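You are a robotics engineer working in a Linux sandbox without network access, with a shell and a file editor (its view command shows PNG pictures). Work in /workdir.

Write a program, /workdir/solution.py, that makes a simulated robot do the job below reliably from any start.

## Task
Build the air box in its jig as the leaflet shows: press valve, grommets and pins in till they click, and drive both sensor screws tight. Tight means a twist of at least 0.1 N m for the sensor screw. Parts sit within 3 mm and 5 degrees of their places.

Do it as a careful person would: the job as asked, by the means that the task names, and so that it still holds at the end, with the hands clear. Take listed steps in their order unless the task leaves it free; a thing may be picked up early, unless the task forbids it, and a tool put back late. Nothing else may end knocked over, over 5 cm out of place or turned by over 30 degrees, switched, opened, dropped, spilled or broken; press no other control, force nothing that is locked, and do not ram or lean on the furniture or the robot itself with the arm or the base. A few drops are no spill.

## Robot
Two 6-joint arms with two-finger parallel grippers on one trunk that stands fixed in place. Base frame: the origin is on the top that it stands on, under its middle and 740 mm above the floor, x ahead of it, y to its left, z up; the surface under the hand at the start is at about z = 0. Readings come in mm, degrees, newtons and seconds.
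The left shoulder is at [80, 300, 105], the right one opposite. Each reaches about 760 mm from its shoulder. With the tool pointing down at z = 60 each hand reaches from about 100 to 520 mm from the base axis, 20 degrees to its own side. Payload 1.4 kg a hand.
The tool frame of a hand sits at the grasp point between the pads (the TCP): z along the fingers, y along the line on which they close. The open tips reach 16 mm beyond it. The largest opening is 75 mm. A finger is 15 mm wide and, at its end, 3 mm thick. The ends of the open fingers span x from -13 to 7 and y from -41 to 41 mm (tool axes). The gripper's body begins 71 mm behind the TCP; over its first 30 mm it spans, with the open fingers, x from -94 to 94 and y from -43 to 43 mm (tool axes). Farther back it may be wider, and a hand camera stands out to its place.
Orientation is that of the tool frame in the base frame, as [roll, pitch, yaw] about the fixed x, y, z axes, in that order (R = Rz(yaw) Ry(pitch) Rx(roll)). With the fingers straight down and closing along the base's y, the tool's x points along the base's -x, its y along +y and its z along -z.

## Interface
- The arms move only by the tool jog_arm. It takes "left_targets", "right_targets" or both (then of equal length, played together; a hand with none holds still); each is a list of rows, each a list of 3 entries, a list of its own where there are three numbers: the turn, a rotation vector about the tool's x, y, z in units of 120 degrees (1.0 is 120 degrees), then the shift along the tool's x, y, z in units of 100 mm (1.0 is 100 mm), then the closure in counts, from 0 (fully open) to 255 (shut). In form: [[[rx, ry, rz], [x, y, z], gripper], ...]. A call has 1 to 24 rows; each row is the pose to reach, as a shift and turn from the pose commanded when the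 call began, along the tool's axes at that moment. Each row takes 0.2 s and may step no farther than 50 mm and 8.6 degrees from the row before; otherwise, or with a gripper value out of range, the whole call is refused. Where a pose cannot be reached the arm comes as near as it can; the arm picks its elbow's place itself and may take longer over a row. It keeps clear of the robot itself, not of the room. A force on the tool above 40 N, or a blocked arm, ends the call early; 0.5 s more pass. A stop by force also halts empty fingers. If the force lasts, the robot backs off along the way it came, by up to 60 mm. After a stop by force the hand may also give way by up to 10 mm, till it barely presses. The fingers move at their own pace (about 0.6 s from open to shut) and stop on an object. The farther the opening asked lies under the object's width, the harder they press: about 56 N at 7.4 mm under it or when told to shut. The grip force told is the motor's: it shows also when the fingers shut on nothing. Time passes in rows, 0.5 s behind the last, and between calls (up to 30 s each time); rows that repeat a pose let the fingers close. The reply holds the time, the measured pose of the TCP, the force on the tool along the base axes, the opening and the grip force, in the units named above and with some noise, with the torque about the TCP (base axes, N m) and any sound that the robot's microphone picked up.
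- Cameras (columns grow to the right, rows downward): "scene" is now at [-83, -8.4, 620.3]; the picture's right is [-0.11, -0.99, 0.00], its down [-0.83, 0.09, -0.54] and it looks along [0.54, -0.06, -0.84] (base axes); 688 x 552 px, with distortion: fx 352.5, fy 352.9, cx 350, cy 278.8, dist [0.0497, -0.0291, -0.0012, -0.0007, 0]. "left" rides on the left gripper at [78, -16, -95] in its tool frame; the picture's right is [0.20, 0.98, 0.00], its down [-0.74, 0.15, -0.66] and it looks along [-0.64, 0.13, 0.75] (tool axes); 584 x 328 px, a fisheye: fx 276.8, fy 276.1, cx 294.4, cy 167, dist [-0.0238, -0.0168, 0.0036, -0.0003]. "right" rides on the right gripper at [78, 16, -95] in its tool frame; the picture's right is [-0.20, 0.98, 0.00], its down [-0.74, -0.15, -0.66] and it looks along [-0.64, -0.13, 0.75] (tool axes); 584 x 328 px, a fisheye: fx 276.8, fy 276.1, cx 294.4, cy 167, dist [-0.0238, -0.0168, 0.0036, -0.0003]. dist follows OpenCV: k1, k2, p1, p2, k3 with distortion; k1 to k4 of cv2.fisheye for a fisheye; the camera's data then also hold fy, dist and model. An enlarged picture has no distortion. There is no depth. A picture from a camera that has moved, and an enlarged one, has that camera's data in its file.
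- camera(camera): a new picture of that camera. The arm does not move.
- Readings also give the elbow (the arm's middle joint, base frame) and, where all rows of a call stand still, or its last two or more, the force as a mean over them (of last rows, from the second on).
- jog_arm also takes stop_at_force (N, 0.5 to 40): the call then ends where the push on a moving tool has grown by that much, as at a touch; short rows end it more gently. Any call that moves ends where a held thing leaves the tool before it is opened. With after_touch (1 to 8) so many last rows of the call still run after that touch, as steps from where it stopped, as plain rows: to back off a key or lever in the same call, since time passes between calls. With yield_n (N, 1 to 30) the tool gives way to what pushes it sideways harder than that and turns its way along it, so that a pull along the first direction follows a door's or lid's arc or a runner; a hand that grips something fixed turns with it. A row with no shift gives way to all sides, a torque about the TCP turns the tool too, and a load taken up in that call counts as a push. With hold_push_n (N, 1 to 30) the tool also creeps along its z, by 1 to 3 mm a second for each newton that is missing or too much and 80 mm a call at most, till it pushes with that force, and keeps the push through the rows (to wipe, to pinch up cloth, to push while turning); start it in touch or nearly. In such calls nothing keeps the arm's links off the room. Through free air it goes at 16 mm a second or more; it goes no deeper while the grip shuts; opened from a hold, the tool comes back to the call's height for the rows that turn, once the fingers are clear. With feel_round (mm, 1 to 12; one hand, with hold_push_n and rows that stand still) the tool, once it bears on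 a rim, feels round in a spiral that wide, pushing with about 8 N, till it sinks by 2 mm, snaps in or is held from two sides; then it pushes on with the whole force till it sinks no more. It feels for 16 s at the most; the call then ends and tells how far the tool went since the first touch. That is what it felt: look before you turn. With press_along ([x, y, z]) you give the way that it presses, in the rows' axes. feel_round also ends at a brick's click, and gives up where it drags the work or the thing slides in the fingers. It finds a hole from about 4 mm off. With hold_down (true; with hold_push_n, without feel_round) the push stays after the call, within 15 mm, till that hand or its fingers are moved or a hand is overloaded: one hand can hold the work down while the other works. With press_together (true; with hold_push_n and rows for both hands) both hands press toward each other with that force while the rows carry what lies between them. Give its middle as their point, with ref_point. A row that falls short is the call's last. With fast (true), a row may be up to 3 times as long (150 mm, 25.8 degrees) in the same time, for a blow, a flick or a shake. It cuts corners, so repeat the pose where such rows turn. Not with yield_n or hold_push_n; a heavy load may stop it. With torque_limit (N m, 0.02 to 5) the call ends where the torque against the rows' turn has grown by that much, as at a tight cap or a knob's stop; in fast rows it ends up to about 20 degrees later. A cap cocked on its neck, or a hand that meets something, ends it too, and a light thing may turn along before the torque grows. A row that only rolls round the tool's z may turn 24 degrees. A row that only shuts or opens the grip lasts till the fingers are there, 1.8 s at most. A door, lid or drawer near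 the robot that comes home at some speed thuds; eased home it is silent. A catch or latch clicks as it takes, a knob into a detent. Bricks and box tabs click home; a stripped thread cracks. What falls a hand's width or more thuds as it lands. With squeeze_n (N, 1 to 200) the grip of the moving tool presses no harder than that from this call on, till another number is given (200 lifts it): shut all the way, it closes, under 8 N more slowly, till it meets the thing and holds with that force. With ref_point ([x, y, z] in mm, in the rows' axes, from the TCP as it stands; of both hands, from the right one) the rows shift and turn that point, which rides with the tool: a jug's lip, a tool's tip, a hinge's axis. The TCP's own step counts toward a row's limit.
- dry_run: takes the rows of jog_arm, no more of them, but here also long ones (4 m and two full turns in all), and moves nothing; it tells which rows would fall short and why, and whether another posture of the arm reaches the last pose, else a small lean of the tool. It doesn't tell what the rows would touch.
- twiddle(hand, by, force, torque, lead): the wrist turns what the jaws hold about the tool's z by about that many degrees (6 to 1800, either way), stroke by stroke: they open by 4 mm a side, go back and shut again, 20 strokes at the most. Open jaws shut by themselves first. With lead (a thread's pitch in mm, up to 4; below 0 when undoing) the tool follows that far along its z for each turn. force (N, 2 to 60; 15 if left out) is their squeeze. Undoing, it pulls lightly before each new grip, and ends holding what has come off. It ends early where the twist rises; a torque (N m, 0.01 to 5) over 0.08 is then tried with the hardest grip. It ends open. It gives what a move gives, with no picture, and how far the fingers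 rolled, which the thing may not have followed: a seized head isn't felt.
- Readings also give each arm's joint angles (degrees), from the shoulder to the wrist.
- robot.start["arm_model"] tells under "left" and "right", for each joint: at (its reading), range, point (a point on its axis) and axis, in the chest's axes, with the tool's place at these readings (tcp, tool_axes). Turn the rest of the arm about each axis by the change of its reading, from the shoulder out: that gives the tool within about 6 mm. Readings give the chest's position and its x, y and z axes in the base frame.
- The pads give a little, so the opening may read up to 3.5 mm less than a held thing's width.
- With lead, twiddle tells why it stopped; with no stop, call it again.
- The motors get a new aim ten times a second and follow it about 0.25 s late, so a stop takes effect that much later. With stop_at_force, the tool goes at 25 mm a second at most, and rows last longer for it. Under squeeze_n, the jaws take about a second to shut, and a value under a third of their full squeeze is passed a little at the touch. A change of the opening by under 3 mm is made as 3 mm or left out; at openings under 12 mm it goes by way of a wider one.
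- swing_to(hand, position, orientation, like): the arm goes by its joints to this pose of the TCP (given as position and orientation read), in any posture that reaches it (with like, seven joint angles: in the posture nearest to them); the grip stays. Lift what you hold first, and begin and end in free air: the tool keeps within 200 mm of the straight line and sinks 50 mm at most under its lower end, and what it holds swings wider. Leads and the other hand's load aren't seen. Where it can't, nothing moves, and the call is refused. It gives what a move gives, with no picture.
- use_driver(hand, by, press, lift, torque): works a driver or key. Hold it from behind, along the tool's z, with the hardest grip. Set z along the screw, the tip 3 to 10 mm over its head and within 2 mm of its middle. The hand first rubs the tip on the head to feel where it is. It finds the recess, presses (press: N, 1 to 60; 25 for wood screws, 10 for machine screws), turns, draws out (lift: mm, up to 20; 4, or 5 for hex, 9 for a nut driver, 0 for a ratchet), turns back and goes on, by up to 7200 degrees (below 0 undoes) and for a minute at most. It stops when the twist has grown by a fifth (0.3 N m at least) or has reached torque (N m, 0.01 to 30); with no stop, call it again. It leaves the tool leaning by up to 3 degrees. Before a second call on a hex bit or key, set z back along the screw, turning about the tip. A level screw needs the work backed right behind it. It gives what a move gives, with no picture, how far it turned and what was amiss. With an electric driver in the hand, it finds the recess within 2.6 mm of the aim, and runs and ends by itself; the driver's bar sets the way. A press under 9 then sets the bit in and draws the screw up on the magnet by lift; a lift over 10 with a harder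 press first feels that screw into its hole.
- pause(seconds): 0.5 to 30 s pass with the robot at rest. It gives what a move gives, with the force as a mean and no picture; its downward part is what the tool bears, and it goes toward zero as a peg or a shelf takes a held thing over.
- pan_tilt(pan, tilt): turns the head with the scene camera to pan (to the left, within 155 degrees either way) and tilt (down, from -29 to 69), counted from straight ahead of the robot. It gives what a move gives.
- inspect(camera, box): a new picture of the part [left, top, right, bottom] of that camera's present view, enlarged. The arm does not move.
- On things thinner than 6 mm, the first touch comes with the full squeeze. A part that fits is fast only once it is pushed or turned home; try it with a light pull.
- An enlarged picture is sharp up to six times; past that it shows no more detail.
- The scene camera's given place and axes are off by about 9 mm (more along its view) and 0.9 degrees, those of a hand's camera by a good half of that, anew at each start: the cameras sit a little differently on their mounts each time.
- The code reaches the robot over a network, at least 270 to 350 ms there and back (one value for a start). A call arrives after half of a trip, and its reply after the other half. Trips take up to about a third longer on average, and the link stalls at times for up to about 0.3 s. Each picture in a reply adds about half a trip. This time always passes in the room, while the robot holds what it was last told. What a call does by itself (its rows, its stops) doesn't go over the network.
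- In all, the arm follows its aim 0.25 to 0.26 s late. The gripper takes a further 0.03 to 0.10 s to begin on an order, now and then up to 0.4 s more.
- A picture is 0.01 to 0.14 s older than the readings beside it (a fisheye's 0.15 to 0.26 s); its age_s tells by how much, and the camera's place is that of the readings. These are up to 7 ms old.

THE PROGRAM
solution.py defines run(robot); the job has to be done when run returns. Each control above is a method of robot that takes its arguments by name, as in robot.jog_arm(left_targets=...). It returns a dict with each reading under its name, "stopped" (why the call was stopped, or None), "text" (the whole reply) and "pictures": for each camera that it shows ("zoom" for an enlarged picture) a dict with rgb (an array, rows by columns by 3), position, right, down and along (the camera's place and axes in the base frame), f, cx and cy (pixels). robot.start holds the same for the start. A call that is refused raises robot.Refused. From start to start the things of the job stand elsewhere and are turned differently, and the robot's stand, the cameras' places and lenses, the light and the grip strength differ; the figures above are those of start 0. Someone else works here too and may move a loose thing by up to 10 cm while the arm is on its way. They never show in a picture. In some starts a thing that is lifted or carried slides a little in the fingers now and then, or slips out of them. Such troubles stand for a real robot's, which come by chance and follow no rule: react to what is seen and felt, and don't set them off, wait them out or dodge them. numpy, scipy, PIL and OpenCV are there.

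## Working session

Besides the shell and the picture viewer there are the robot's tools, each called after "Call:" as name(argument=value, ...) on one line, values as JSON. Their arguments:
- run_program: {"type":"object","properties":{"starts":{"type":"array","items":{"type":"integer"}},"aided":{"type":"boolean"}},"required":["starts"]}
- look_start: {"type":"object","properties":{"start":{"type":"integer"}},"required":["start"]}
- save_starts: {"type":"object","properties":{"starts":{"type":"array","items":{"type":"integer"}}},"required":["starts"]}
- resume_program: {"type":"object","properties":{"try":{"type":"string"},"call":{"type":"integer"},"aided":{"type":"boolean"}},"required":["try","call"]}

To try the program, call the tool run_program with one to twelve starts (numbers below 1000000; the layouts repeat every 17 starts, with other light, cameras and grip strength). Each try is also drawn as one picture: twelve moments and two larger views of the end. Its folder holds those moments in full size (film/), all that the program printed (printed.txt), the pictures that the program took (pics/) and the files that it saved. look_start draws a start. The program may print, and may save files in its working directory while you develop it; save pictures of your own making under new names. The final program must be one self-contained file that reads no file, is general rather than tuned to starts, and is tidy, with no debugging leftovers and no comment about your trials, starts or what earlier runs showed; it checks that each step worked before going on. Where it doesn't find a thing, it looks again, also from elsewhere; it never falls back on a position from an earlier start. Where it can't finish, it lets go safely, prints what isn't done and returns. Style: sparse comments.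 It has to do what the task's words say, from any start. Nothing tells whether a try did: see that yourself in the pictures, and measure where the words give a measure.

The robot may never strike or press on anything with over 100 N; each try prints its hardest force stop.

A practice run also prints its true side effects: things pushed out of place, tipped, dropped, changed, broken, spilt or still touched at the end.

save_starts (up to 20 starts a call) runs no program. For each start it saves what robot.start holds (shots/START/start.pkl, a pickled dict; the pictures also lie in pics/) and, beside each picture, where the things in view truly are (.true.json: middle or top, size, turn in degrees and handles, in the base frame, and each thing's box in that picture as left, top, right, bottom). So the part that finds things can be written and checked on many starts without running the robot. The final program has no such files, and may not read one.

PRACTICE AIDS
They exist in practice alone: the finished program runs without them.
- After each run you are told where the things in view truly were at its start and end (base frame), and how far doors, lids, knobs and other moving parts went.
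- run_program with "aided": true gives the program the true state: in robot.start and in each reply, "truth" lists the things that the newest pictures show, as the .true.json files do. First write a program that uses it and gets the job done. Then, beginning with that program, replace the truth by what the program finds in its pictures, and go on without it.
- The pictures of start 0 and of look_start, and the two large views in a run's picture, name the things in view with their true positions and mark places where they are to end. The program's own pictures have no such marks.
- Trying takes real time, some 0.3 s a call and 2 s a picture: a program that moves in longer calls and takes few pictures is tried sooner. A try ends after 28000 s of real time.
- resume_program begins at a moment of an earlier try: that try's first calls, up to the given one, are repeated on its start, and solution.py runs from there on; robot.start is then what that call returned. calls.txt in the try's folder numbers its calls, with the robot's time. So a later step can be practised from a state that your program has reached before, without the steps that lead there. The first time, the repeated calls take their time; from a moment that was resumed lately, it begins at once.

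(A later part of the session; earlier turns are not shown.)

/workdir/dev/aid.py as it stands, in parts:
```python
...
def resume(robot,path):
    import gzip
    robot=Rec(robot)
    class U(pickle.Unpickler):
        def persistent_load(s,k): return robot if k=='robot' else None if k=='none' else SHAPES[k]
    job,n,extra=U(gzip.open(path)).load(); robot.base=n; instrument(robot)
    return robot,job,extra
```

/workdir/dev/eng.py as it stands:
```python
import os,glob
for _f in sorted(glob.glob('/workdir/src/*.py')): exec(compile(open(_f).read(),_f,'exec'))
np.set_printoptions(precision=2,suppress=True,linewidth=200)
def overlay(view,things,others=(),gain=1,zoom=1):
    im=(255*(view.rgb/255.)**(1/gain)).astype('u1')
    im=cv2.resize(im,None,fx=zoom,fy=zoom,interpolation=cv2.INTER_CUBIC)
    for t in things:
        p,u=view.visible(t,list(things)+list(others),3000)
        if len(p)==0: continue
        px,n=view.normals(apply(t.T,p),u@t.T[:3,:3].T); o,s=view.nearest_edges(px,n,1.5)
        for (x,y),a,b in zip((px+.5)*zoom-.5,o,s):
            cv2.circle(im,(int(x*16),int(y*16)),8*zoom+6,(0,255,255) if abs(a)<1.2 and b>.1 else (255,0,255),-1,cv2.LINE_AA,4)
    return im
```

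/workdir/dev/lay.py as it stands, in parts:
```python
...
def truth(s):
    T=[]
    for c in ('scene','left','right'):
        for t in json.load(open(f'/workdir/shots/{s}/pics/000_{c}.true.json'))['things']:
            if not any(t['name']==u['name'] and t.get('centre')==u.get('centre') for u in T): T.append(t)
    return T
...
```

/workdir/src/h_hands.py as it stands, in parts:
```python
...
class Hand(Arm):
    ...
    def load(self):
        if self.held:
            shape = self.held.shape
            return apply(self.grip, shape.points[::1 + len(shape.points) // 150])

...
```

View /workdir/start0/pics/000_scene.png

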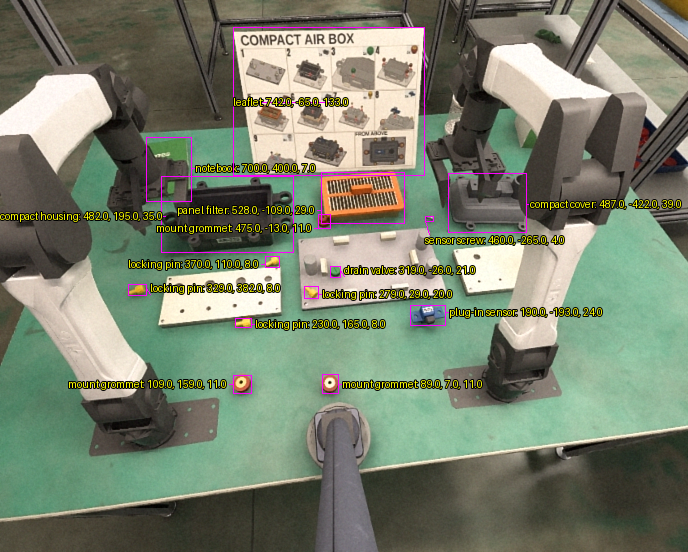

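View /workdir/pics/leaf.png

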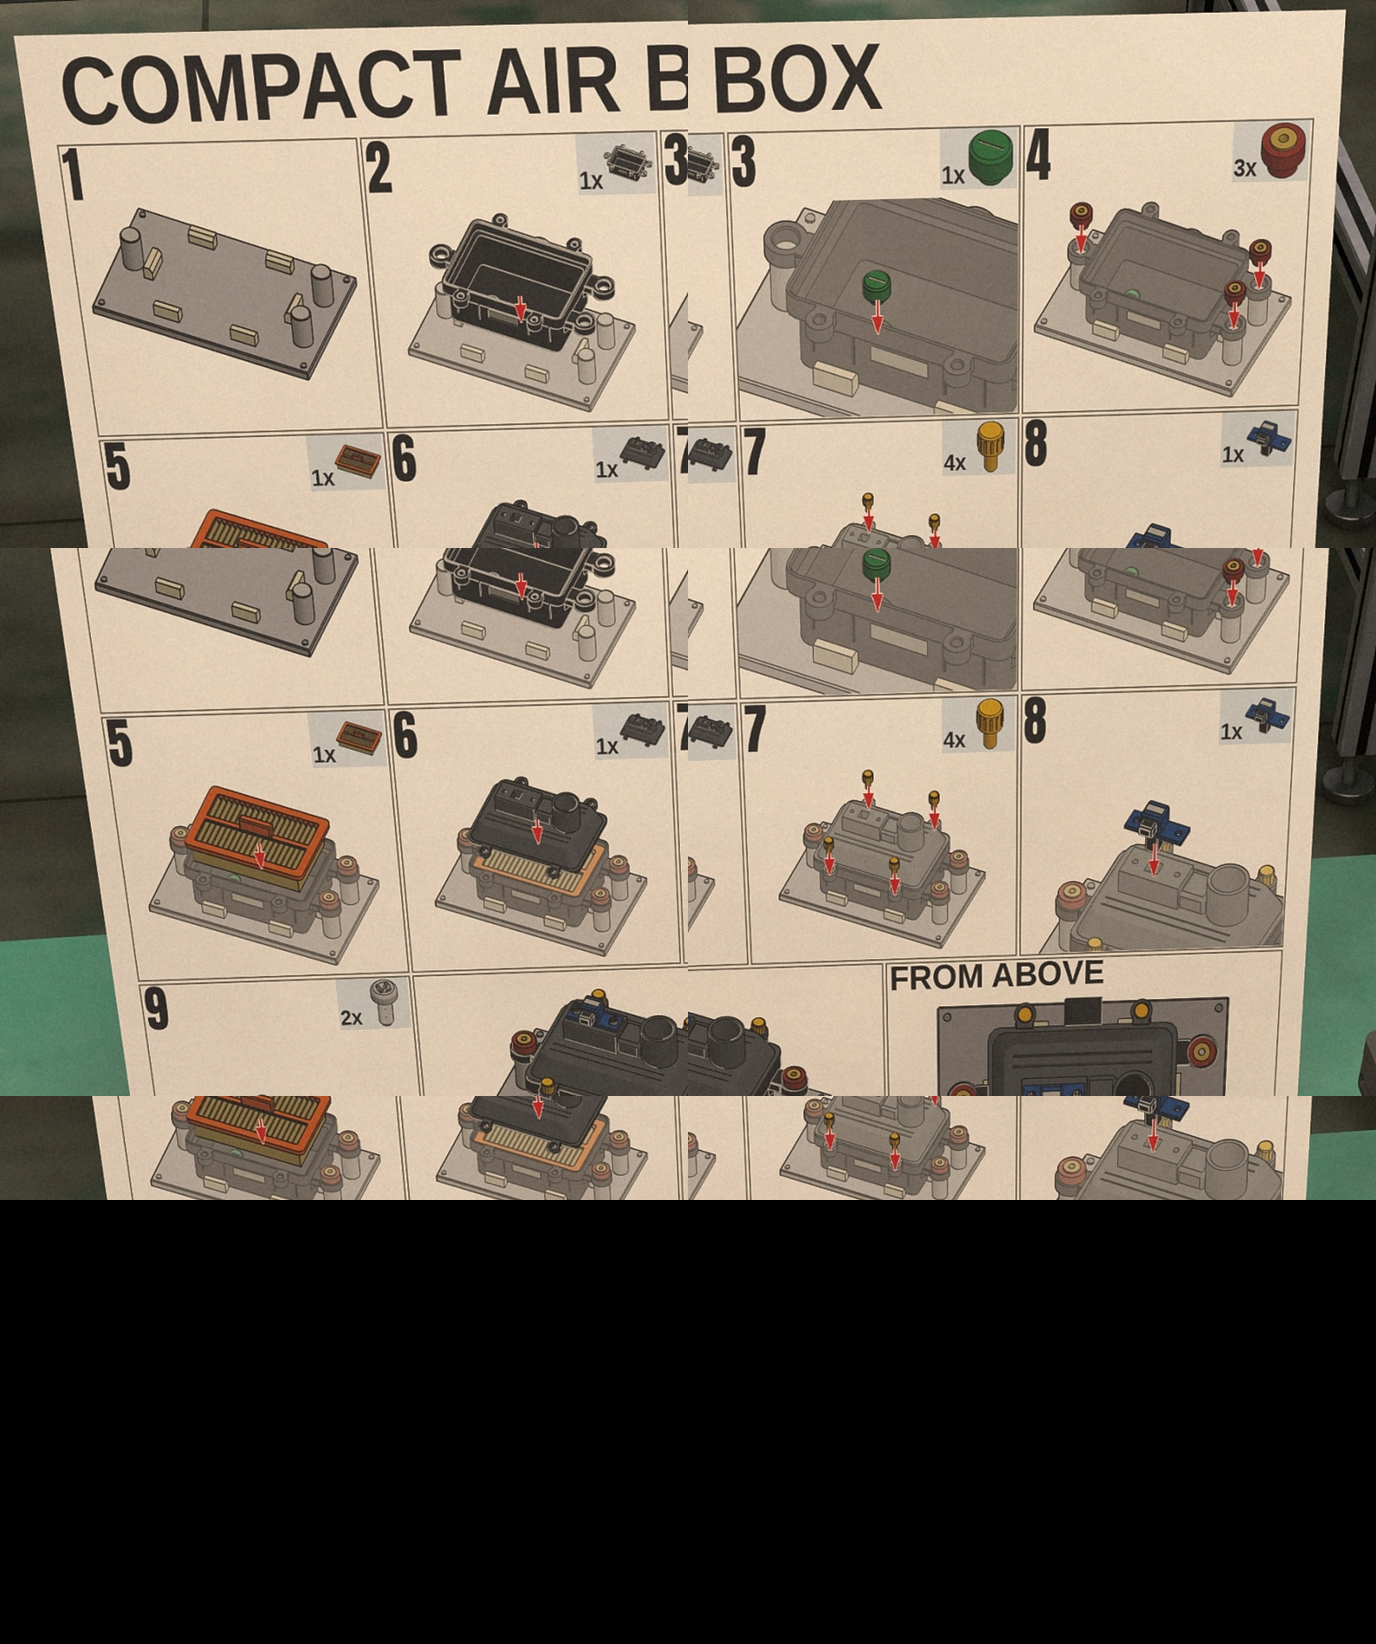

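```bash
cd /workdir
cat dev/p1.py dev/p2.py; cat dev/sol_x3.py dev/sol_x4.py; python3 - <<'EOF'
import pickle
d=pickle.load(open('/workdir/mos/17.pkl','rb'))
print(d.keys(), len(d['tiles']), [t[0] for t in d['tiles']])
print({k:v for k,v in d['tiles'][0][1].items() if k!='rgb'})
print(d['start'].keys())
for t in d['truth'] if isinstance(d['truth'],list) else d['truth']['things']: print(t)
EOF
```

```text
from lay import *
import time
class A:
    def __init__(s,side): s.side=side; s.offsets=np.zeros(6); s.handicap=0; s.name='LR'[side<0]
arms=[A(1),A(-1)]
def base(side):
    s=Shape(20); s.lathe((60,300*side,0),[(52,0),(52,140)]); return Thing(s.done(),pose(),'base')
SEATS=[('housing','jig',(0,0,12),0,25),('valve','housing',(*BOSS,12),30,20)]+[('grommet','housing',(*e,55),30,23) for e in EARS]+[('filter','housing',(0,0,23.5),0,52),('cover','housing',(0,0,63),0,24)]+[('pin','cover',(*l,13),30,26) for l in LUGS]+[('sensor','cover',(*SOCKET,65),15,32)]+[('screw','cover',(*h,78.9),0,14) for h in SCREW_HOLES]
def show(legs,kind):
    out=[]
    for a,k,T in legs:
        G=GRIPS[kind].poses[k]
        out.append(f"{a.name}{k}:{angle(G[:3,2],-UP):.0f}"+(f"@{T[:2,3].round().astype(int).tolist()}t{angle(T[:3,2],UP):.0f}" if T[2,3]<30 and (a,k) != legs[-1][:2] else ''))
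    return ' '.join(out)
for s in map(int,sys.argv[1:]):
    t0=time.time()
    things=plates(s)+[base(1),base(-1)]+[x for x in map(from_truth,truth(s)) if x]
    unknown=np.zeros(CELLS,np.float32)
    for t in truth(s):
        if t['name'] not in NAMES:
            b=Shape(50); b.block(-t['size'][0]/2,t['size'][0]/2,-t['size'][1]/2,t['size'][1]/2,0,t['foot_top_z'][1]); things.append(Thing(b.done(),pose((*t['centre'][:2],0),rz(t['yaw'])),'x'))
    mat=np.zeros(CELLS,bool); dx,dy=SHIFT[s]; mat[420:1000,1100-700+dy:1100+500+dy]=True
    one=lambda k:[t for t in things if t.kind==k][0]
    jig=one('jig'); out=[]
    for t in things:
        p=apply(inv(jig.T),t.middle)
        if t.kind in GRIPS and abs(p[0])<160 and abs(p[1])<100:
            g=Ground([o for o in things if o is not t],unknown)
            sp=free_spots(g,mat,t.shape.radius,arms,jig.T[:2,3])
            r=cheapest_way(arms,t.kind,t.T,[(a,0,30) for a,b in stops_for(t.kind,sp) if norm(between(a,b)[3:])<1],[],g)
            if r is None: out.append(f'!!clear {t.kind}'); continue
            t.T=r[1][-1][2]
    used=set()
    for kind,host,at,push,lift in SEATS:
        c=[t for t in things if t.kind==kind and id(t) not in used]
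        if not c: continue
        t=c[0]; used.add(id(t)); g=Ground([o for o in things if o is not t],unknown)
        goal=one(host).T@pose(at)
        r=cheapest_way(arms,kind,t.T,[(goal,push,lift)],stops_for(kind,free_spots(g,mat,t.shape.radius,arms,jig.T[:2,3])),g)
        if r is None:
            out.append(f'!!{kind}({[int(np.isfinite(grip_costs(a,kind,T,g,*h)).sum()) for T,h in ((t.T,()),(goal,(push,lift))) for a in arms]})')
        else: out.append(f'{kind[:3]} {r[0]:.0f} '+show(r[1],kind))
        t.T=goal
    print(s,f'{time.time()-t0:.0f}s',' | '.join(out),flush=True)
from lay import *
class R: start=pickle.load(open('/workdir/shots/0/start.pkl','rb'))
def tips(opening):
    pts=[]
    for z in np.r_[15.5,14:-14:-2,-16:-61:-5]:
        back,front,thick=(np.interp(-z,-FINGER[:,0],FINGER[:,k]) for k in (1,2,3))
        pts+=[(x,s*(opening/2+y),z) for x in np.linspace(back,front,6) for y in (0,thick) for s in(-1,1)]
    return np.array(pts)
def tool_at(foot,yaw,lean,off):
    Rr=rz(yaw)@ry(180+lean); low=TIP[np.argmin(TIP@Rr[2])]
    if abs(lean)<8: low=np.array([1,0,15.5])
    return pose(foot-Rr@low+rz(yaw)@(off,0,0),Rr)
for s in (0,2,3,4,5,8,9):
    b=Bench(R); b.things+=plates(s)[:3]; jig=b.one('jig')
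    ho=Thing(SHAPES['housing'],jig.T@pose((0,0,12)),'housing'); co=Thing(SHAPES['cover'],ho.T@pose((0,0,63)),'cover'); se=Thing(SHAPES['sensor'],co.T@pose((*SOCKET,65)),'sensor')
    b.things+=[ho,co,se]; g=b.ground(se,co)
    for hole in SCREW_HOLES:
        foot=apply(co.T,(*hole,68.9)); out=[]
        for name in ('left','right'):
            h=Hand(R,name,b); res=[]
            for lean in range(-50,51,5):
                yaws=np.arange(0,360,3.); T=np.array([tool_at(foot,y,lean,0) for y in yaws]); q=h.reach(T)
                ok=leeway(q)>4
                P=tips(16)
                for i in np.nonzero(ok)[0]:
                    w=apply(T[i],P); w=w[w[:,2]>foot[2]+1.5]; w2=apply(T[i],HAND[HAND[:,4]==2,:3])
                    ok[i]=min(t.shape.distance(apply(inv(t.T),w),8).min() for t in (se,co))>.8 and min(t.shape.distance(apply(inv(t.T),w2),15).min() for t in (se,co))>8 and crowding(h,q[i:i+1])[0]>80
                run=0;best=(0,0)
                for i in range(240):
                    run=run+1 if ok[i%120] else 0
                    best=max(best,(run,i))
                res.append(((best[0]-1)*3,lean,(best[1]-best[0]/2+.5)*3%360))
            out.append(name[0]+' '+' '.join(f'{l}:{a}' for a,l,y in res if a>15))
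        print(s,hole[0],'\n     '.join(out))
import sys; sys.path.insert(0,'/workdir/dev')
from stk import *
import traceback
def run(robot):
    robot,job,ex=resume(robot,'/workdir/runs/023_start53/cp/s12.pkl'); b=job.bench; hand=ex['hand']; part=ex['part']
    try:
        foot=apply(b.one('cover').T,(*SCREW_HOLES[1],68.4))
        hand.fingers(17)
        T=np.array([tool_at(foot,y,20,-2) for y in np.linspace(-90+30,-90-18,8)])
        path=np.array([hand.joints(t) for t in T]); log(leeway(path),between(hand.T,T[-1]))
        push=[wind_up(hand.frames(q),-2.5*UP,foot) for q in path]
        hand.line(raised(T[-1],3),free=False)
        for k in range(48):
            try: stroke(hand,path,push,17)
            except Stopped:
                hand.fingers(17); hand.swing(hand.q); hand.line(T[-1],free=False); continue
            log(k,between(T[-1],hand.T),'F',hand.force,'M',robot.last['right_moment'],'w',hand.width,full(robot,'screw') if k%6==0 or k>30 else '')
            checkpoint(robot,job,f's{k}',hand=hand,part=part) if k%5==0 else 0
    except Exception as e: log(traceback.format_exc()[-900:])
    robot.save()
import sys; sys.path.insert(0,'/workdir/dev')
from stk import *
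import traceback
def run(robot):
    robot,job,ex=resume(robot,'/workdir/runs/025_start53/cp/s40.pkl'); b=job.bench; hand=ex['hand']; part=ex['part']
    try:
        foot=apply(b.one('cover').T,(*SCREW_HOLES[1],68.4))
        for lean,x in ((8,-1),)*5:
            hand.fingers(18)
            T=np.array([tool_at(foot,y,lean,x) for y in np.linspace(-90+25,-90-11,7)])
            path=np.array([hand.joints(t) for t in T])
            push=[wind_up(hand.frames(q),-1*UP,foot) for q in path]
            hand.line(raised(hand.T,4),free=False); hand.line(raised(T[0],4)); hand.settle(raised(T[0],4),tries=3); hand.line(raised(T[0],-.5),free=False)
            hand.shut(); log('lean',lean,x,between(T[0],hand.T),hand.width)
            for q,t,p in zip(path[1:],T[1:],push):
                try: hand.play([q+hand.lag(np.sign(path[-1]-path[0]))+p])
                except Stopped: hand.swing(hand.q); break
                m=robot.last['right_moment']; 
                log(between(t,hand.T),'F',hand.force,'M',m,'w',hand.width,full(robot,'screw')[0][1])
    except Exception as e: log(traceback.format_exc()[-900:])
    robot.save()
dict_keys(['start', 'tiles', 'truth']) 20 [[0, 0, 688, 552], [np.float64(0.0), np.float64(182.4), np.float64(120.0), np.float64(278.4)], [np.float64(0.0), np.float64(273.6), np.float64(120.0), np.float64(369.6)], [np.float64(0.0), np.float64(364.8), np.float64(120.0), np.float64(460.8)], [np.float64(113.6), np.float64(182.4), np.float64(233.6), np.float64(278.4)], [np.float64(113.6), np.float64(273.6), np.float64(233.6), np.float64(369.6)], [np.float64(113.6), np.float64(364.8), np.float64(233.6), np.float64(460.8)], [np.float64(227.2), np.float64(182.4), np.float64(347.2), np.float64(278.4)], [np.float64(227.2), np.float64(273.6), np.float64(347.2), np.float64(369.6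)], [np.float64(227.2), np.float64(364.8), np.float64(347.2), np.float64(460.8)], [np.float64(340.79999999999995), np.float64(91.2), np.float64(460.79999999999995), np.float64(187.2)], [np.float64(340.79999999999995), np.float64(182.4), np.float64(460.79999999999995), np.float64(278.4)], [np.float64(340.79999999999995), np.float64(273.6), np.float64(460.79999999999995), np.float64(369.6)], [np.float64(340.79999999999995), np.float64(364.8), np.float64(460.79999999999995), np.float64(460.8)], [np.float64(454.4), np.float64(91.2), np.float64(574.4), np.float64(187.2)], [np.float64(454.4), np.float64(182.4), np.float64(574.4), np.float64(278.4)], [np.float64(454.4), np.float64(273.6), np.float64(574.4), np.float64(369.6)], [np.float64(454.4), np.float64(364.8), np.float64(574.4), np.float64(460.8)], [np.float64(568.0), np.float64(182.4), np.float64(688.0), np.float64(278.4)], [np.float64(568.0), np.float64(273.6), np.float64(688.0), np.float64(369.6)]]
{'position': array([-84.2, -11.6, 621.1]), 'right': array([-0.1517, -0.9884,  0.    ]), 'down': array([-0.8308,  0.1275, -0.5417]), 'along': array([ 0.5355, -0.0822, -0.8406]), 'f': 284.4, 'cx': 349.2, 'cy': 275.1, 'age_s': 0.101}
dict_keys(['stopped', 'text', 'time_s', 'left_position', 'left_orientation', 'left_contact_force', 'left_moment', 'left_width', 'left_gripper_force', 'left_joint angles', 'left_elbow', 'right_position', 'right_orientation', 'right_contact_force', 'right_moment', 'right_width', 'right_gripper_force', 'right_joint angles', 'right_elbow', 'chest position', 'chest axes', 'head pan, tilt', 'truth', 'pictures', 'arm_model'])
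{'name': 'compact housing', 'centre': [482.0, 195.0, 35.0], 'size': [282.0, 185.0, 70.0], 'yaw': -90.0, 'tilt': 0, 'foot_top_z': [0.0, 70.0]}
{'name': 'panel filter', 'centre': [528.0, -109.0, 29.0], 'size': [186.0, 126.0, 58.0], 'yaw': -89.0, 'tilt': 0, 'foot_top_z': [0.0, 58.0]}
{'name': 'compact cover', 'centre': [487.0, -422.0, 39.0], 'size': [196.0, 182.0, 79.0], 'yaw': -98.0, 'tilt': 0, 'foot_top_z': [0.0, 79.0]}
{'name': 'plug-in sensor', 'centre': [190.0, -193.0, 24.0], 'size': [64.0, 35.0, 48.0], 'yaw': -86.0, 'tilt': 0, 'foot_top_z': [0.0, 48.0]}
{'name': 'drain valve', 'centre': [319.0, -26.0, 21.0], 'size': [22.0, 22.0, 18.0], 'yaw': -154.0, 'tilt': 0, 'foot_top_z': [12.0, 30.0]}
{'name': 'mount grommet', 'centre': [475.0, -13.0, 11.0], 'size': [29.0, 28.0, 22.0], 'yaw': 75.0, 'tilt': 180, 'foot_top_z': [0.0, 23.0]}
{'name': 'mount grommet', 'centre': [89.0, 7.0, 11.0], 'size': [29.0, 28.0, 22.0], 'yaw': -38.0, 'tilt': 0, 'foot_top_z': [0.0, 23.0]}
{'name': 'mount grommet', 'centre': [109.0, 159.0, 11.0], 'size': [29.0, 28.0, 22.0], 'yaw': 82.0, 'tilt': 0, 'foot_top_z': [0.0, 23.0]}
{'name': 'locking pin', 'centre': [279.0, 29.0, 20.0], 'size': [16.0, 16.0, 29.0], 'yaw': 41.0, 'tilt': 90, 'foot_top_z': [12.0, 28.0]}
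{'name': 'locking pin', 'centre': [230.0, 165.0, 8.0], 'size': [16.0, 16.0, 29.0], 'yaw': 93.0, 'tilt': 90, 'foot_top_z': [0.0, 16.0]}
{'name': 'locking pin', 'centre': [329.0, 382.0, 8.0], 'size': [16.0, 16.0, 29.0], 'yaw': 110.0, 'tilt': 90, 'foot_top_z': [0.0, 16.0]}
{'name': 'locking pin', 'centre': [370.0, 110.0, 8.0], 'size': [16.0, 16.0, 29.0], 'yaw': 27.0, 'tilt': 90, 'foot_top_z': [-2.0, 17.0]}
{'name': 'sensor screw', 'centre': [460.0, -265.0, 4.0], 'size': [11.0, 11.0, 18.0], 'yaw': 12.0, 'tilt': 78, 'foot_top_z': [-4.0, 13.0]}
{'name': 'sensor screw', 'centre': [173.0, -413.0, 4.0], 'size': [11.0, 11.0, 18.0], 'yaw': -73.0, 'tilt': 78, 'foot_top_z': [-4.0, 13.0]}
{'name': 'compact housing', 'centre': [482.0, 195.0, 35.0], 'size': [282.0, 185.0, 70.0], 'yaw': -90.0, 'tilt': 0, 'foot_top_z': [0.0, 70.0]}
{'name': 'panel filter', 'centre': [528.0, -109.0, 29.0], 'size': [186.0, 126.0, 58.0], 'yaw': -89.0, 'tilt': 0, 'foot_top_z': [0.0, 58.0]}
{'name': 'compact cover', 'centre': [487.0, -422.0, 39.0], 'size': [196.0, 182.0, 79.0], 'yaw': -98.0, 'tilt': 0, 'foot_top_z': [0.0, 79.0]}
{'name': 'plug-in sensor', 'centre': [190.0, -193.0, 24.0], 'size': [64.0, 35.0, 48.0], 'yaw': -86.0, 'tilt': 0, 'foot_top_z': [0.0, 48.0]}
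{'name': 'drain valve', 'centre': [319.0, -26.0, 21.0], 'size': [22.0, 22.0, 18.0], 'yaw': -154.0, 'tilt': 0, 'foot_top_z': [12.0, 30.0]}
{'name': 'mount grommet', 'centre': [475.0, -13.0, 11.0], 'size': [29.0, 28.0, 22.0], 'yaw': 75.0, 'tilt': 180, 'foot_top_z': [0.0, 23.0]}
{'name': 'mount grommet', 'centre': [89.0, 7.0, 11.0], 'size': [29.0, 28.0, 22.0], 'yaw': -38.0, 'tilt': 0, 'foot_top_z': [0.0, 23.0]}
{'name': 'mount grommet', 'centre': [109.0, 159.0, 11.0], 'size': [29.0, 28.0, 22.0], 'yaw': 82.0, 'tilt': 0, 'foot_top_z': [0.0, 23.0]}
{'name': 'locking pin', 'centre': [279.0, 29.0, 20.0], 'size': [16.0, 16.0, 29.0], 'yaw': 41.0, 'tilt': 90, 'foot_top_z': [12.0, 28.0]}
{'name': 'locking pin', 'centre': [230.0, 165.0, 8.0], 'size': [16.0, 16.0, 29.0], 'yaw': 93.0, 'tilt': 90, 'foot_top_z': [0.0, 16.0]}
{'name': 'locking pin', 'centre': [329.0, 382.0, 8.0], 'size': [16.0, 16.0, 29.0], 'yaw': 110.0, 'tilt': 90, 'foot_top_z': [0.0, 16.0]}
{'name': 'locking pin', 'centre': [370.0, 110.0, 8.0], 'size': [16.0, 16.0, 29.0], 'yaw': 27.0, 'tilt': 90, 'foot_top_z': [-2.0, 17.0]}
{'name': 'sensor screw', 'centre': [460.0, -265.0, 4.0], 'size': [11.0, 11.0, 18.0], 'yaw': 12.0, 'tilt': 78, 'foot_top_z': [-4.0, 13.0]}
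{'name': 'compact housing', 'centre': [482.0, 195.0, 35.0], 'size': [282.0, 185.0, 70.0], 'yaw': -90.0, 'tilt': 0, 'foot_top_z': [0.0, 70.0]}
{'name': 'panel filter', 'centre': [528.0, -109.0, 29.0], 'size': [186.0, 126.0, 58.0], 'yaw': -89.0, 'tilt': 0, 'foot_top_z': [0.0, 58.0]}
{'name': 'compact cover', 'centre': [487.0, -422.0, 39.0], 'size': [196.0, 182.0, 79.0], 'yaw': -98.0, 'tilt': 0, 'foot_top_z': [0.0, 79.0]}
{'name': 'plug-in sensor', 'centre': [190.0, -193.0, 24.0], 'size': [64.0, 35.0, 48.0], 'yaw': -86.0, 'tilt': 0, 'foot_top_z': [0.0, 48.0]}
{'name': 'drain valve', 'centre': [319.0, -26.0, 21.0], 'size': [22.0, 22.0, 18.0], 'yaw': -154.0, 'tilt': 0, 'foot_top_z': [12.0, 30.0]}
{'name': 'mount grommet', 'centre': [475.0, -13.0, 11.0], 'size': [29.0, 28.0, 22.0], 'yaw': 75.0, 'tilt': 180, 'foot_top_z': [0.0, 23.0]}
{'name': 'mount grommet', 'centre': [89.0, 7.0, 11.0], 'size': [29.0, 28.0, 22.0], 'yaw': -38.0, 'tilt': 0, 'foot_top_z': [0.0, 23.0]}
{'name': 'mount grommet', 'centre': [109.0, 159.0, 11.0], 'size': [29.0, 28.0, 22.0], 'yaw': 82.0, 'tilt': 0, 'foot_top_z': [0.0, 23.0]}
{'name': 'locking pin', 'centre': [279.0, 29.0, 20.0], 'size': [16.0, 16.0, 29.0], 'yaw': 41.0, 'tilt': 90, 'foot_top_z': [12.0, 28.0]}
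{'name': 'locking pin', 'centre': [230.0, 165.0, 8.0], 'size': [16.0, 16.0, 29.0], 'yaw': 93.0, 'tilt': 90, 'foot_top_z': [0.0, 16.0]}
{'name': 'locking pin', 'centre': [329.0, 382.0, 8.0], 'size': [16.0, 16.0, 29.0], 'yaw': 110.0, 'tilt': 90, 'foot_top_z': [0.0, 16.0]}
{'name': 'locking pin', 'centre': [370.0, 110.0, 8.0], 'size': [16.0, 16.0, 29.0], 'yaw': 27.0, 'tilt': 90, 'foot_top_z': [-2.0, 17.0]}
{'name': 'sensor screw', 'centre': [460.0, -265.0, 4.0], 'size': [11.0, 11.0, 18.0], 'yaw': 12.0, 'tilt': 78, 'foot_top_z': [-4.0, 13.0]}
{'name': 'compact housing', 'centre': [482.0, 195.0, 35.0], 'size': [282.0, 185.0, 70.0], 'yaw': -90.0, 'tilt': 0, 'foot_top_z': [0.0, 70.0]}
{'name': 'panel filter', 'centre': [528.0, -109.0, 29.0], 'size': [186.0, 126.0, 58.0], 'yaw': -89.0, 'tilt': 0, 'foot_top_z': [0.0, 58.0]}
{'name': 'compact cover', 'centre': [487.0, -422.0, 39.0], 'size': [196.0, 182.0, 79.0], 'yaw': -98.0, 'tilt': 0, 'foot_top_z': [0.0, 79.0]}
< truncated lines 166-277 >
...'centre': [329.0, 382.0, 8.0], 'size': [16.0, 16.0, 29.0], 'yaw': 110.0, 'tilt': 90, 'foot_top_z': [0.0, 16.0]}
{'name': 'locking pin', 'centre': [370.0, 110.0, 8.0], 'size': [16.0, 16.0, 29.0], 'yaw': 27.0, 'tilt': 90, 'foot_top_z': [-2.0, 17.0]}
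{'name': 'sensor screw', 'centre': [460.0, -265.0, 4.0], 'size': [11.0, 11.0, 18.0], 'yaw': 12.0, 'tilt': 78, 'foot_top_z': [-4.0, 13.0]}
{'name': 'compact housing', 'centre': [482.0, 195.0, 35.0], 'size': [282.0, 185.0, 70.0], 'yaw': -90.0, 'tilt': 0, 'foot_top_z': [0.0, 70.0]}
{'name': 'panel filter', 'centre': [528.0, -109.0, 29.0], 'size': [186.0, 126.0, 58.0], 'yaw': -89.0, 'tilt': 0, 'foot_top_z': [0.0, 58.0]}
{'name': 'compact cover', 'centre': [487.0, -422.0, 39.0], 'size': [196.0, 182.0, 79.0], 'yaw': -98.0, 'tilt': 0, 'foot_top_z': [0.0, 79.0]}
{'name': 'plug-in sensor', 'centre': [190.0, -193.0, 24.0], 'size': [64.0, 35.0, 48.0], 'yaw': -86.0, 'tilt': 0, 'foot_top_z': [0.0, 48.0]}
{'name': 'drain valve', 'centre': [319.0, -26.0, 21.0], 'size': [22.0, 22.0, 18.0], 'yaw': -154.0, 'tilt': 0, 'foot_top_z': [12.0, 30.0]}
{'name': 'mount grommet', 'centre': [475.0, -13.0, 11.0], 'size': [29.0, 28.0, 22.0], 'yaw': 75.0, 'tilt': 180, 'foot_top_z': [0.0, 23.0]}
{'name': 'mount grommet', 'centre': [89.0, 7.0, 11.0], 'size': [29.0, 28.0, 22.0], 'yaw': -38.0, 'tilt': 0, 'foot_top_z': [0.0, 23.0]}
{'name': 'mount grommet', 'centre': [109.0, 159.0, 11.0], 'size': [29.0, 28.0, 22.0], 'yaw': 82.0, 'tilt': 0, 'foot_top_z': [0.0, 23.0]}
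{'name': 'locking pin', 'centre': [279.0, 29.0, 20.0], 'size': [16.0, 16.0, 29.0], 'yaw': 41.0, 'tilt': 90, 'foot_top_z': [12.0, 28.0]}
{'name': 'locking pin', 'centre': [230.0, 165.0, 8.0], 'size': [16.0, 16.0, 29.0], 'yaw': 93.0, 'tilt': 90, 'foot_top_z': [0.0, 16.0]}
{'name': 'locking pin', 'centre': [329.0, 382.0, 8.0], 'size': [16.0, 16.0, 29.0], 'yaw': 110.0, 'tilt': 90, 'foot_top_z': [0.0, 16.0]}
{'name': 'locking pin', 'centre': [370.0, 110.0, 8.0], 'size': [16.0, 16.0, 29.0], 'yaw': 27.0, 'tilt': 90, 'foot_top_z': [-2.0, 17.0]}
{'name': 'sensor screw', 'centre': [460.0, -265.0, 4.0], 'size': [11.0, 11.0, 18.0], 'yaw': 12.0, 'tilt': 78, 'foot_top_z': [-4.0, 13.0]}
{'name': 'compact housing', 'centre': [482.0, 195.0, 35.0], 'size': [282.0, 185.0, 70.0], 'yaw': -90.0, 'tilt': 0, 'foot_top_z': [0.0, 70.0]}
{'name': 'panel filter', 'centre': [528.0, -109.0, 29.0], 'size': [186.0, 126.0, 58.0], 'yaw': -89.0, 'tilt': 0, 'foot_top_z': [0.0, 58.0]}
{'name': 'compact cover', 'centre': [487.0, -422.0, 39.0], 'size': [196.0, 182.0, 79.0], 'yaw': -98.0, 'tilt': 0, 'foot_top_z': [0.0, 79.0]}
{'name': 'plug-in sensor', 'centre': [190.0, -193.0, 24.0], 'size': [64.0, 35.0, 48.0], 'yaw': -86.0, 'tilt': 0, 'foot_top_z': [0.0, 48.0]}
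{'name': 'drain valve', 'centre': [319.0, -26.0, 21.0], 'size': [22.0, 22.0, 18.0], 'yaw': -154.0, 'tilt': 0, 'foot_top_z': [12.0, 30.0]}
{'name': 'mount grommet', 'centre': [475.0, -13.0, 11.0], 'size': [29.0, 28.0, 22.0], 'yaw': 75.0, 'tilt': 180, 'foot_top_z': [0.0, 23.0]}
{'name': 'mount grommet', 'centre': [89.0, 7.0, 11.0], 'size': [29.0, 28.0, 22.0], 'yaw': -38.0, 'tilt': 0, 'foot_top_z': [0.0, 23.0]}
{'name': 'mount grommet', 'centre': [109.0, 159.0, 11.0], 'size': [29.0, 28.0, 22.0], 'yaw': 82.0, 'tilt': 0, 'foot_top_z': [0.0, 23.0]}
{'name': 'locking pin', 'centre': [279.0, 29.0, 20.0], 'size': [16.0, 16.0, 29.0], 'yaw': 41.0, 'tilt': 90, 'foot_top_z': [12.0, 28.0]}
{'name': 'locking pin', 'centre': [230.0, 165.0, 8.0], 'size': [16.0, 16.0, 29.0], 'yaw': 93.0, 'tilt': 90, 'foot_top_z': [0.0, 16.0]}
{'name': 'locking pin', 'centre': [329.0, 382.0, 8.0], 'size': [16.0, 16.0, 29.0], 'yaw': 110.0, 'tilt': 90, 'foot_top_z': [0.0, 16.0]}
{'name': 'locking pin', 'centre': [370.0, 110.0, 8.0], 'size': [16.0, 16.0, 29.0], 'yaw': 27.0, 'tilt': 90, 'foot_top_z': [-2.0, 17.0]}
{'name': 'sensor screw', 'centre': [460.0, -265.0, 4.0], 'size': [11.0, 11.0, 18.0], 'yaw': 12.0, 'tilt': 78, 'foot_top_z': [-4.0, 13.0]}
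{'name': 'compact housing', 'centre': [482.0, 195.0, 35.0], 'size': [282.0, 185.0, 70.0], 'yaw': -90.0, 'tilt': 0, 'foot_top_z': [0.0, 70.0]}
{'name': 'panel filter', 'centre': [528.0, -109.0, 29.0], 'size': [186.0, 126.0, 58.0], 'yaw': -89.0, 'tilt': 0, 'foot_top_z': [0.0, 58.0]}
{'name': 'compact cover', 'centre': [487.0, -422.0, 39.0], 'size': [196.0, 182.0, 79.0], 'yaw': -98.0, 'tilt': 0, 'foot_top_z': [0.0, 79.0]}
{'name': 'plug-in sensor', 'centre': [190.0, -193.0, 24.0], 'size': [64.0, 35.0, 48.0], 'yaw': -86.0, 'tilt': 0, 'foot_top_z': [0.0, 48.0]}
{'name': 'drain valve', 'centre': [319.0, -26.0, 21.0], 'size': [22.0, 22.0, 18.0], 'yaw': -154.0, 'tilt': 0, 'foot_top_z': [12.0, 30.0]}
{'name': 'mount grommet', 'centre': [475.0, -13.0, 11.0], 'size': [29.0, 28.0, 22.0], 'yaw': 75.0, 'tilt': 180, 'foot_top_z': [0.0, 23.0]}
{'name': 'mount grommet', 'centre': [89.0, 7.0, 11.0], 'size': [29.0, 28.0, 22.0], 'yaw': -38.0, 'tilt': 0, 'foot_top_z': [0.0, 23.0]}
{'name': 'mount grommet', 'centre': [109.0, 159.0, 11.0], 'size': [29.0, 28.0, 22.0], 'yaw': 82.0, 'tilt': 0, 'foot_top_z': [0.0, 23.0]}
{'name': 'locking pin', 'centre': [279.0, 29.0, 20.0], 'size': [16.0, 16.0, 29.0], 'yaw': 41.0, 'tilt': 90, 'foot_top_z': [12.0, 28.0]}
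{'name': 'locking pin', 'centre': [230.0, 165.0, 8.0], 'size': [16.0, 16.0, 29.0], 'yaw': 93.0, 'tilt': 90, 'foot_top_z': [0.0, 16.0]}
{'name': 'locking pin', 'centre': [329.0, 382.0, 8.0], 'size': [16.0, 16.0, 29.0], 'yaw': 110.0, 'tilt': 90, 'foot_top_z': [0.0, 16.0]}
{'name': 'locking pin', 'centre': [370.0, 110.0, 8.0], 'size': [16.0, 16.0, 29.0], 'yaw': 27.0, 'tilt': 90, 'foot_top_z': [-2.0, 17.0]}
{'name': 'sensor screw', 'centre': [460.0, -265.0, 4.0], 'size': [11.0, 11.0, 18.0], 'yaw': 12.0, 'tilt': 78, 'foot_top_z': [-4.0, 13.0]}
{'name': 'compact housing', 'centre': [482.0, 195.0, 35.0], 'size': [282.0, 185.0, 70.0], 'yaw': -90.0, 'tilt': 0, 'foot_top_z': [0.0, 70.0]}
{'name': 'panel filter', 'centre': [528.0, -109.0, 29.0], 'size': [186.0, 126.0, 58.0], 'yaw': -89.0, 'tilt': 0, 'foot_top_z': [0.0, 58.0]}
{'name': 'compact cover', 'centre': [487.0, -422.0, 39.0], 'size': [196.0, 182.0, 79.0], 'yaw': -98.0, 'tilt': 0, 'foot_top_z': [0.0, 79.0]}
{'name': 'plug-in sensor', 'centre': [190.0, -193.0, 24.0], 'size': [64.0, 35.0, 48.0], 'yaw': -86.0, 'tilt': 0, 'foot_top_z': [0.0, 48.0]}
{'name': 'drain valve', 'centre': [319.0, -26.0, 21.0], 'size': [22.0, 22.0, 18.0], 'yaw': -154.0, 'tilt': 0, 'foot_top_z': [12.0, 30.0]}
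{'name': 'mount grommet', 'centre': [475.0, -13.0, 11.0], 'size': [29.0, 28.0, 22.0], 'yaw': 75.0, 'tilt': 180, 'foot_top_z': [0.0, 23.0]}
{'name': 'mount grommet', 'centre': [89.0, 7.0, 11.0], 'size': [29.0, 28.0, 22.0], 'yaw': -38.0, 'tilt': 0, 'foot_top_z': [0.0, 23.0]}
{'name': 'mount grommet', 'centre': [109.0, 159.0, 11.0], 'size': [29.0, 28.0, 22.0], 'yaw': 82.0, 'tilt': 0, 'foot_top_z': [0.0, 23.0]}
{'name': 'locking pin', 'centre': [279.0, 29.0, 20.0], 'size': [16.0, 16.0, 29.0], 'yaw': 41.0, 'tilt': 90, 'foot_top_z': [12.0, 28.0]}
{'name': 'locking pin', 'centre': [230.0, 165.0, 8.0], 'size': [16.0, 16.0, 29.0], 'yaw': 93.0, 'tilt': 90, 'foot_top_z': [0.0, 16.0]}
{'name': 'locking pin', 'centre': [329.0, 382.0, 8.0], 'size': [16.0, 16.0, 29.0], 'yaw': 110.0, 'tilt': 90, 'foot_top_z': [0.0, 16.0]}
{'name': 'locking pin', 'centre': [370.0, 110.0, 8.0], 'size': [16.0, 16.0, 29.0], 'yaw': 27.0, 'tilt': 90, 'foot_top_z': [-2.0, 17.0]}
{'name': 'sensor screw', 'centre': [460.0, -265.0, 4.0], 'size': [11.0, 11.0, 18.0], 'yaw': 12.0, 'tilt': 78, 'foot_top_z': [-4.0, 13.0]}
{'name': 'compact housing', 'centre': [482.0, 195.0, 35.0], 'size': [282.0, 185.0, 70.0], 'yaw': -90.0, 'tilt': 0, 'foot_top_z': [0.0, 70.0]}
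{'name': 'panel filter', 'centre': [528.0, -109.0, 29.0], 'size': [186.0, 126.0, 58.0], 'yaw': -89.0, 'tilt': 0, 'foot_top_z': [0.0, 58.0]}
{'name': 'compact cover', 'centre': [487.0, -422.0, 39.0], 'size': [196.0, 182.0, 79.0], 'yaw': -98.0, 'tilt': 0, 'foot_top_z': [0.0, 79.0]}
{'name': 'plug-in sensor', 'centre': [190.0, -193.0, 24.0], 'size': [64.0, 35.0, 48.0], 'yaw': -86.0, 'tilt': 0, 'foot_top_z': [0.0, 48.0]}
{'name': 'drain valve', 'centre': [319.0, -26.0, 21.0], 'size': [22.0, 22.0, 18.0], 'yaw': -154.0, 'tilt': 0, 'foot_top_z': [12.0, 30.0]}
{'name': 'mount grommet', 'centre': [475.0, -13.0, 11.0], 'size': [29.0, 28.0, 22.0], 'yaw': 75.0, 'tilt': 180, 'foot_top_z': [0.0, 23.0]}
{'name': 'mount grommet', 'centre': [89.0, 7.0, 11.0], 'size': [29.0, 28.0, 22.0], 'yaw': -38.0, 'tilt': 0, 'foot_top_z': [0.0, 23.0]}
{'name': 'mount grommet', 'centre': [109.0, 159.0, 11.0], 'size': [29.0, 28.0, 22.0], 'yaw': 82.0, 'tilt': 0, 'foot_top_z': [0.0, 23.0]}
{'name': 'locking pin', 'centre': [279.0, 29.0, 20.0], 'size': [16.0, 16.0, 29.0], 'yaw': 41.0, 'tilt': 90, 'foot_top_z': [12.0, 28.0]}
{'name': 'locking pin', 'centre': [230.0, 165.0, 8.0], 'size': [16.0, 16.0, 29.0], 'yaw': 93.0, 'tilt': 90, 'foot_top_z': [0.0, 16.0]}
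{'name': 'locking pin', 'centre': [329.0, 382.0, 8.0], 'size': [16.0, 16.0, 29.0], 'yaw': 110.0, 'tilt': 90, 'foot_top_z': [0.0, 16.0]}
{'name': 'locking pin', 'centre': [370.0, 110.0, 8.0], 'size': [16.0, 16.0, 29.0], 'yaw': 27.0, 'tilt': 90, 'foot_top_z': [-2.0, 17.0]}
{'name': 'sensor screw', 'centre': [460.0, -265.0, 4.0], 'size': [11.0, 11.0, 18.0], 'yaw': 12.0, 'tilt': 78, 'foot_top_z': [-4.0, 13.0]}
{'name': 'sensor screw', 'centre': [173.0, -413.0, 4.0], 'size': [11.0, 11.0, 18.0], 'yaw': -73.0, 'tilt': 78, 'foot_top_z': [-4.0, 13.0]}
{'name': 'compact housing', 'centre': [482.0, 195.0, 35.0], 'size': [282.0, 185.0, 70.0], 'yaw': -90.0, 'tilt': 0, 'foot_top_z': [0.0, 70.0]}
{'name': 'panel filter', 'centre': [528.0, -109.0, 29.0], 'size': [186.0, 126.0, 58.0], 'yaw': -89.0, 'tilt': 0, 'foot_top_z': [0.0, 58.0]}
{'name': 'compact cover', 'centre': [487.0, -422.0, 39.0], 'size': [196.0, 182.0, 79.0], 'yaw': -98.0, 'tilt': 0, 'foot_top_z': [0.0, 79.0]}
{'name': 'plug-in sensor', 'centre': [190.0, -193.0, 24.0], 'size': [64.0, 35.0, 48.0], 'yaw': -86.0, 'tilt': 0, 'foot_top_z': [0.0, 48.0]}
{'name': 'drain valve', 'centre': [319.0, -26.0, 21.0], 'size': [22.0, 22.0, 18.0], 'yaw': -154.0, 'tilt': 0, 'foot_top_z': [12.0, 30.0]}
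{'name': 'mount grommet', 'centre': [475.0, -13.0, 11.0], 'size': [29.0, 28.0, 22.0], 'yaw': 75.0, 'tilt': 180, 'foot_top_z': [0.0, 23.0]}
{'name': 'mount grommet', 'centre': [89.0, 7.0, 11.0], 'size': [29.0, 28.0, 22.0], 'yaw': -38.0, 'tilt': 0, 'foot_top_z': [0.0, 23.0]}
{'name': 'mount grommet', 'centre': [109.0, 159.0, 11.0], 'size': [29.0, 28.0, 22.0], 'yaw': 82.0, 'tilt': 0, 'foot_top_z': [0.0, 23.0]}
{'name': 'locking pin', 'centre': [279.0, 29.0, 20.0], 'size': [16.0, 16.0, 29.0], 'yaw': 41.0, 'tilt': 90, 'foot_top_z': [12.0, 28.0]}
{'name': 'locking pin', 'centre': [230.0, 165.0, 8.0], 'size': [16.0, 16.0, 29.0], 'yaw': 93.0, 'tilt': 90, 'foot_top_z': [0.0, 16.0]}
{'name': 'locking pin', 'centre': [329.0, 382.0, 8.0], 'size': [16.0, 16.0, 29.0], 'yaw': 110.0, 'tilt': 90, 'foot_top_z': [0.0, 16.0]}
{'name': 'locking pin', 'centre': [370.0, 110.0, 8.0], 'size': [16.0, 16.0, 29.0], 'yaw': 27.0, 'tilt': 90, 'foot_top_z': [-2.0, 17.0]}
{'name': 'sensor screw', 'centre': [460.0, -265.0, 4.0], 'size': [11.0, 11.0, 18.0], 'yaw': 12.0, 'tilt': 78, 'foot_top_z': [-4.0, 13.0]}
{'name': 'compact housing', 'centre': [482.0, 195.0, 35.0], 'size': [282.0, 185.0, 70.0], 'yaw': -90.0, 'tilt': 0, 'foot_top_z': [0.0, 70.0]}
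{'name': 'panel filter', 'centre': [528.0, -109.0, 29.0], 'size': [186.0, 126.0, 58.0], 'yaw': -89.0, 'tilt': 0, 'foot_top_z': [0.0, 58.0]}
{'name': 'compact cover', 'centre': [487.0, -422.0, 39.0], 'size': [196.0, 182.0, 79.0], 'yaw': -98.0, 'tilt': 0, 'foot_top_z': [0.0, 79.0]}
{'name': 'plug-in sensor', 'centre': [190.0, -193.0, 24.0], 'size': [64.0, 35.0, 48.0], 'yaw': -86.0, 'tilt': 0, 'foot_top_z': [0.0, 48.0]}
{'name': 'drain valve', 'centre': [319.0, -26.0, 21.0], 'size': [22.0, 22.0, 18.0], 'yaw': -154.0, 'tilt': 0, 'foot_top_z': [12.0, 30.0]}
{'name': 'mount grommet', 'centre': [475.0, -13.0, 11.0], 'size': [29.0, 28.0, 22.0], 'yaw': 75.0, 'tilt': 180, 'foot_top_z': [0.0, 23.0]}
{'name': 'mount grommet', 'centre': [89.0, 7.0, 11.0], 'size': [29.0, 28.0, 22.0], 'yaw': -38.0, 'tilt': 0, 'foot_top_z': [0.0, 23.0]}
{'name': 'mount grommet', 'centre': [109.0, 159.0, 11.0], 'size': [29.0, 28.0, 22.0], 'yaw': 82.0, 'tilt': 0, 'foot_top_z': [0.0, 23.0]}
{'name': 'locking pin', 'centre': [279.0, 29.0, 20.0], 'size': [16.0, 16.0, 29.0], 'yaw': 41.0, 'tilt': 90, 'foot_top_z': [12.0, 28.0]}
{'name': 'locking pin', 'centre': [230.0, 165.0, 8.0], 'size': [16.0, 16.0, 29.0], 'yaw': 93.0, 'tilt': 90, 'foot_top_z': [0.0, 16.0]}
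{'name': 'locking pin', 'centre': [329.0, 382.0, 8.0], 'size': [16.0, 16.0, 29.0], 'yaw': 110.0, 'tilt': 90, 'foot_top_z': [0.0, 16.0]}
{'name': 'locking pin', 'centre': [370.0, 110.0, 8.0], 'size': [16.0, 16.0, 29.0], 'yaw': 27.0, 'tilt': 90, 'foot_top_z': [-2.0, 17.0]}
{'name': 'sensor screw', 'centre': [460.0, -265.0, 4.0], 'size': [11.0, 11.0, 18.0], 'yaw': 12.0, 'tilt': 78, 'foot_top_z': [-4.0, 13.0]}
{'name': 'compact housing', 'centre': [482.0, 195.0, 35.0], 'size': [282.0, 185.0, 70.0], 'yaw': -90.0, 'tilt': 0, 'foot_top_z': [0.0, 70.0]}
{'name': 'panel filter', 'centre': [528.0, -109.0, 29.0], 'size': [186.0, 126.0, 58.0], 'yaw': -89.0, 'tilt': 0, 'foot_top_z': [0.0, 58.0]}
{'name': 'compact cover', 'centre': [487.0, -422.0, 39.0], 'size': [196.0, 182.0, 79.0], 'yaw': -98.0, 'tilt': 0, 'foot_top_z': [0.0, 79.0]}
{'name': 'plug-in sensor', 'centre': [190.0, -193.0, 24.0], 'size': [64.0, 35.0, 48.0], 'yaw': -86.0, 'tilt': 0, 'foot_top_z': [0.0, 48.0]}
{'name': 'drain valve', 'centre': [319.0, -26.0, 21.0], 'size': [22.0, 22.0, 18.0], 'yaw': -154.0, 'tilt': 0, 'foot_top_z': [12.0, 30.0]}
{'name': 'mount grommet', 'centre': [475.0, -13.0, 11.0], 'size': [29.0, 28.0, 22.0], 'yaw': 75.0, 'tilt': 180, 'foot_top_z': [0.0, 23.0]}
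{'name': 'mount grommet', 'centre': [89.0, 7.0, 11.0], 'size': [29.0, 28.0, 22.0], 'yaw': -38.0, 'tilt': 0, 'foot_top_z': [0.0, 23.0]}
{'name': 'mount grommet', 'centre': [109.0, 159.0, 11.0], 'size': [29.0, 28.0, 22.0], 'yaw': 82.0, 'tilt': 0, 'foot_top_z': [0.0, 23.0]}
{'name': 'locking pin', 'centre': [279.0, 29.0, 20.0], 'size': [16.0, 16.0, 29.0], 'yaw': 41.0, 'tilt': 90, 'foot_top_z': [12.0, 28.0]}
{'name': 'locking pin', 'centre': [230.0, 165.0, 8.0], 'size': [16.0, 16.0, 29.0], 'yaw': 93.0, 'tilt': 90, 'foot_top_z': [0.0, 16.0]}
{'name': 'locking pin', 'centre': [329.0, 382.0, 8.0], 'size': [16.0, 16.0, 29.0], 'yaw': 110.0, 'tilt': 90, 'foot_top_z': [0.0, 16.0]}
{'name': 'locking pin', 'centre': [370.0, 110.0, 8.0], 'size': [16.0, 16.0, 29.0], 'yaw': 27.0, 'tilt': 90, 'foot_top_z': [-2.0, 17.0]}
{'name': 'sensor screw', 'centre': [460.0, -265.0, 4.0], 'size': [11.0, 11.0, 18.0], 'yaw': 12.0, 'tilt': 78, 'foot_top_z': [-4.0, 13.0]}
```

```bash
cd /workdir && cat > dev/fake.py <<'EOF'
"""offline stand-in for the robot's scene camera, from saved tiles"""
from lay import *
class Fake:
    def __init__(s,n):
        d=pickle.load(open(f'/workdir/mos/{n}.pkl','rb')); s.start=d['start']; s.n=n; s.calls=0
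        s.truth=[]
        for t in d['truth']:
            if t not in s.truth: s.truth.append(t)
        s.tiles=[(np.array(b,float),dict(p,rgb=cv2.imdecode(p['rgb'],1))) for b,p in d['tiles']]
        s.lens=s.start['pictures']['scene']
    def inspect(s,camera,box):
        s.calls+=1
        b=np.array(box,float); L=s.lens; wide=s.tiles[0][1]
        if b[2]-b[0]>600: return {'pictures':{'zoom':wide}}
        px=np.array([[b[0],b[1]],[b[2],b[3]]]); n=(px-(L['cx'],L['cy']))/L['f']
        f=688/(n[1,0]-n[0,0]); size=(688,int(f*(n[1,1]-n[0,1]))); c=-n[0]*f
        out=None
        for _,t in s.tiles:
            k=f/t['f']; src=t['rgb']
            if k<.7: src=cv2.GaussianBlur(src,(0,0),.35/k)
            M=np.array([[k,0,c[0]-.5-k*(t['cx']-.5)],[0,k,c[1]-.5-k*(t['cy']-.5)]])
            im=cv2.warpAffine(src,M,size,flags=cv2.INTER_LINEAR,borderMode=cv2.BORDER_REPLICATE)
            m=cv2.warpAffine(np.ones(src.shape[:2],'u1'),M,size,flags=cv2.INTER_NEAREST)>0
            out=im if out is None else np.where(m[...,None],im,out)
        return {'pictures':{'zoom':dict(wide,rgb=out,f=f,cx=c[0],cy=c[1])}}
EOF
cat > /tmp/a.py <<'EOF'
import sys; sys.path.insert(0,'/workdir/dev')
from fake import *
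ims=[]
for n in (17,20,21,22,24,25,29,30,31,33):
    F=Fake(n); ims.append(F.tiles[0][1]['rgb'][40:500]); print(n,F.start['head pan, tilt'],len(F.tiles),len(F.truth))
ims+= [np.zeros_like(ims[0])]*2
m=np.vstack([np.hstack([cv2.resize(i,(600,400),interpolation=cv2.INTER_AREA) for i in ims[k:k+3]]) for k in range(0,9,3)])
cv2.imwrite('/workdir/pics/m.png',m[...,::-1])
EOF
python3 /tmp/a.py
```

```text
17 [-8.7, 57.2] 20 14
20 [29.0, 49.7] 20 14
21 [-22.6, 55.1] 22 15
22 [27.8, 58.4] 20 14
24 [1.0, 54.9] 19 14
25 [8.8, 44.0] 23 14
29 [-12.3, 56.2] 21 15
30 [2.9, 56.6] 20 14
31 [3.1, 58.3] 25 15
33 [-17.3, 59.8] 23 15
```

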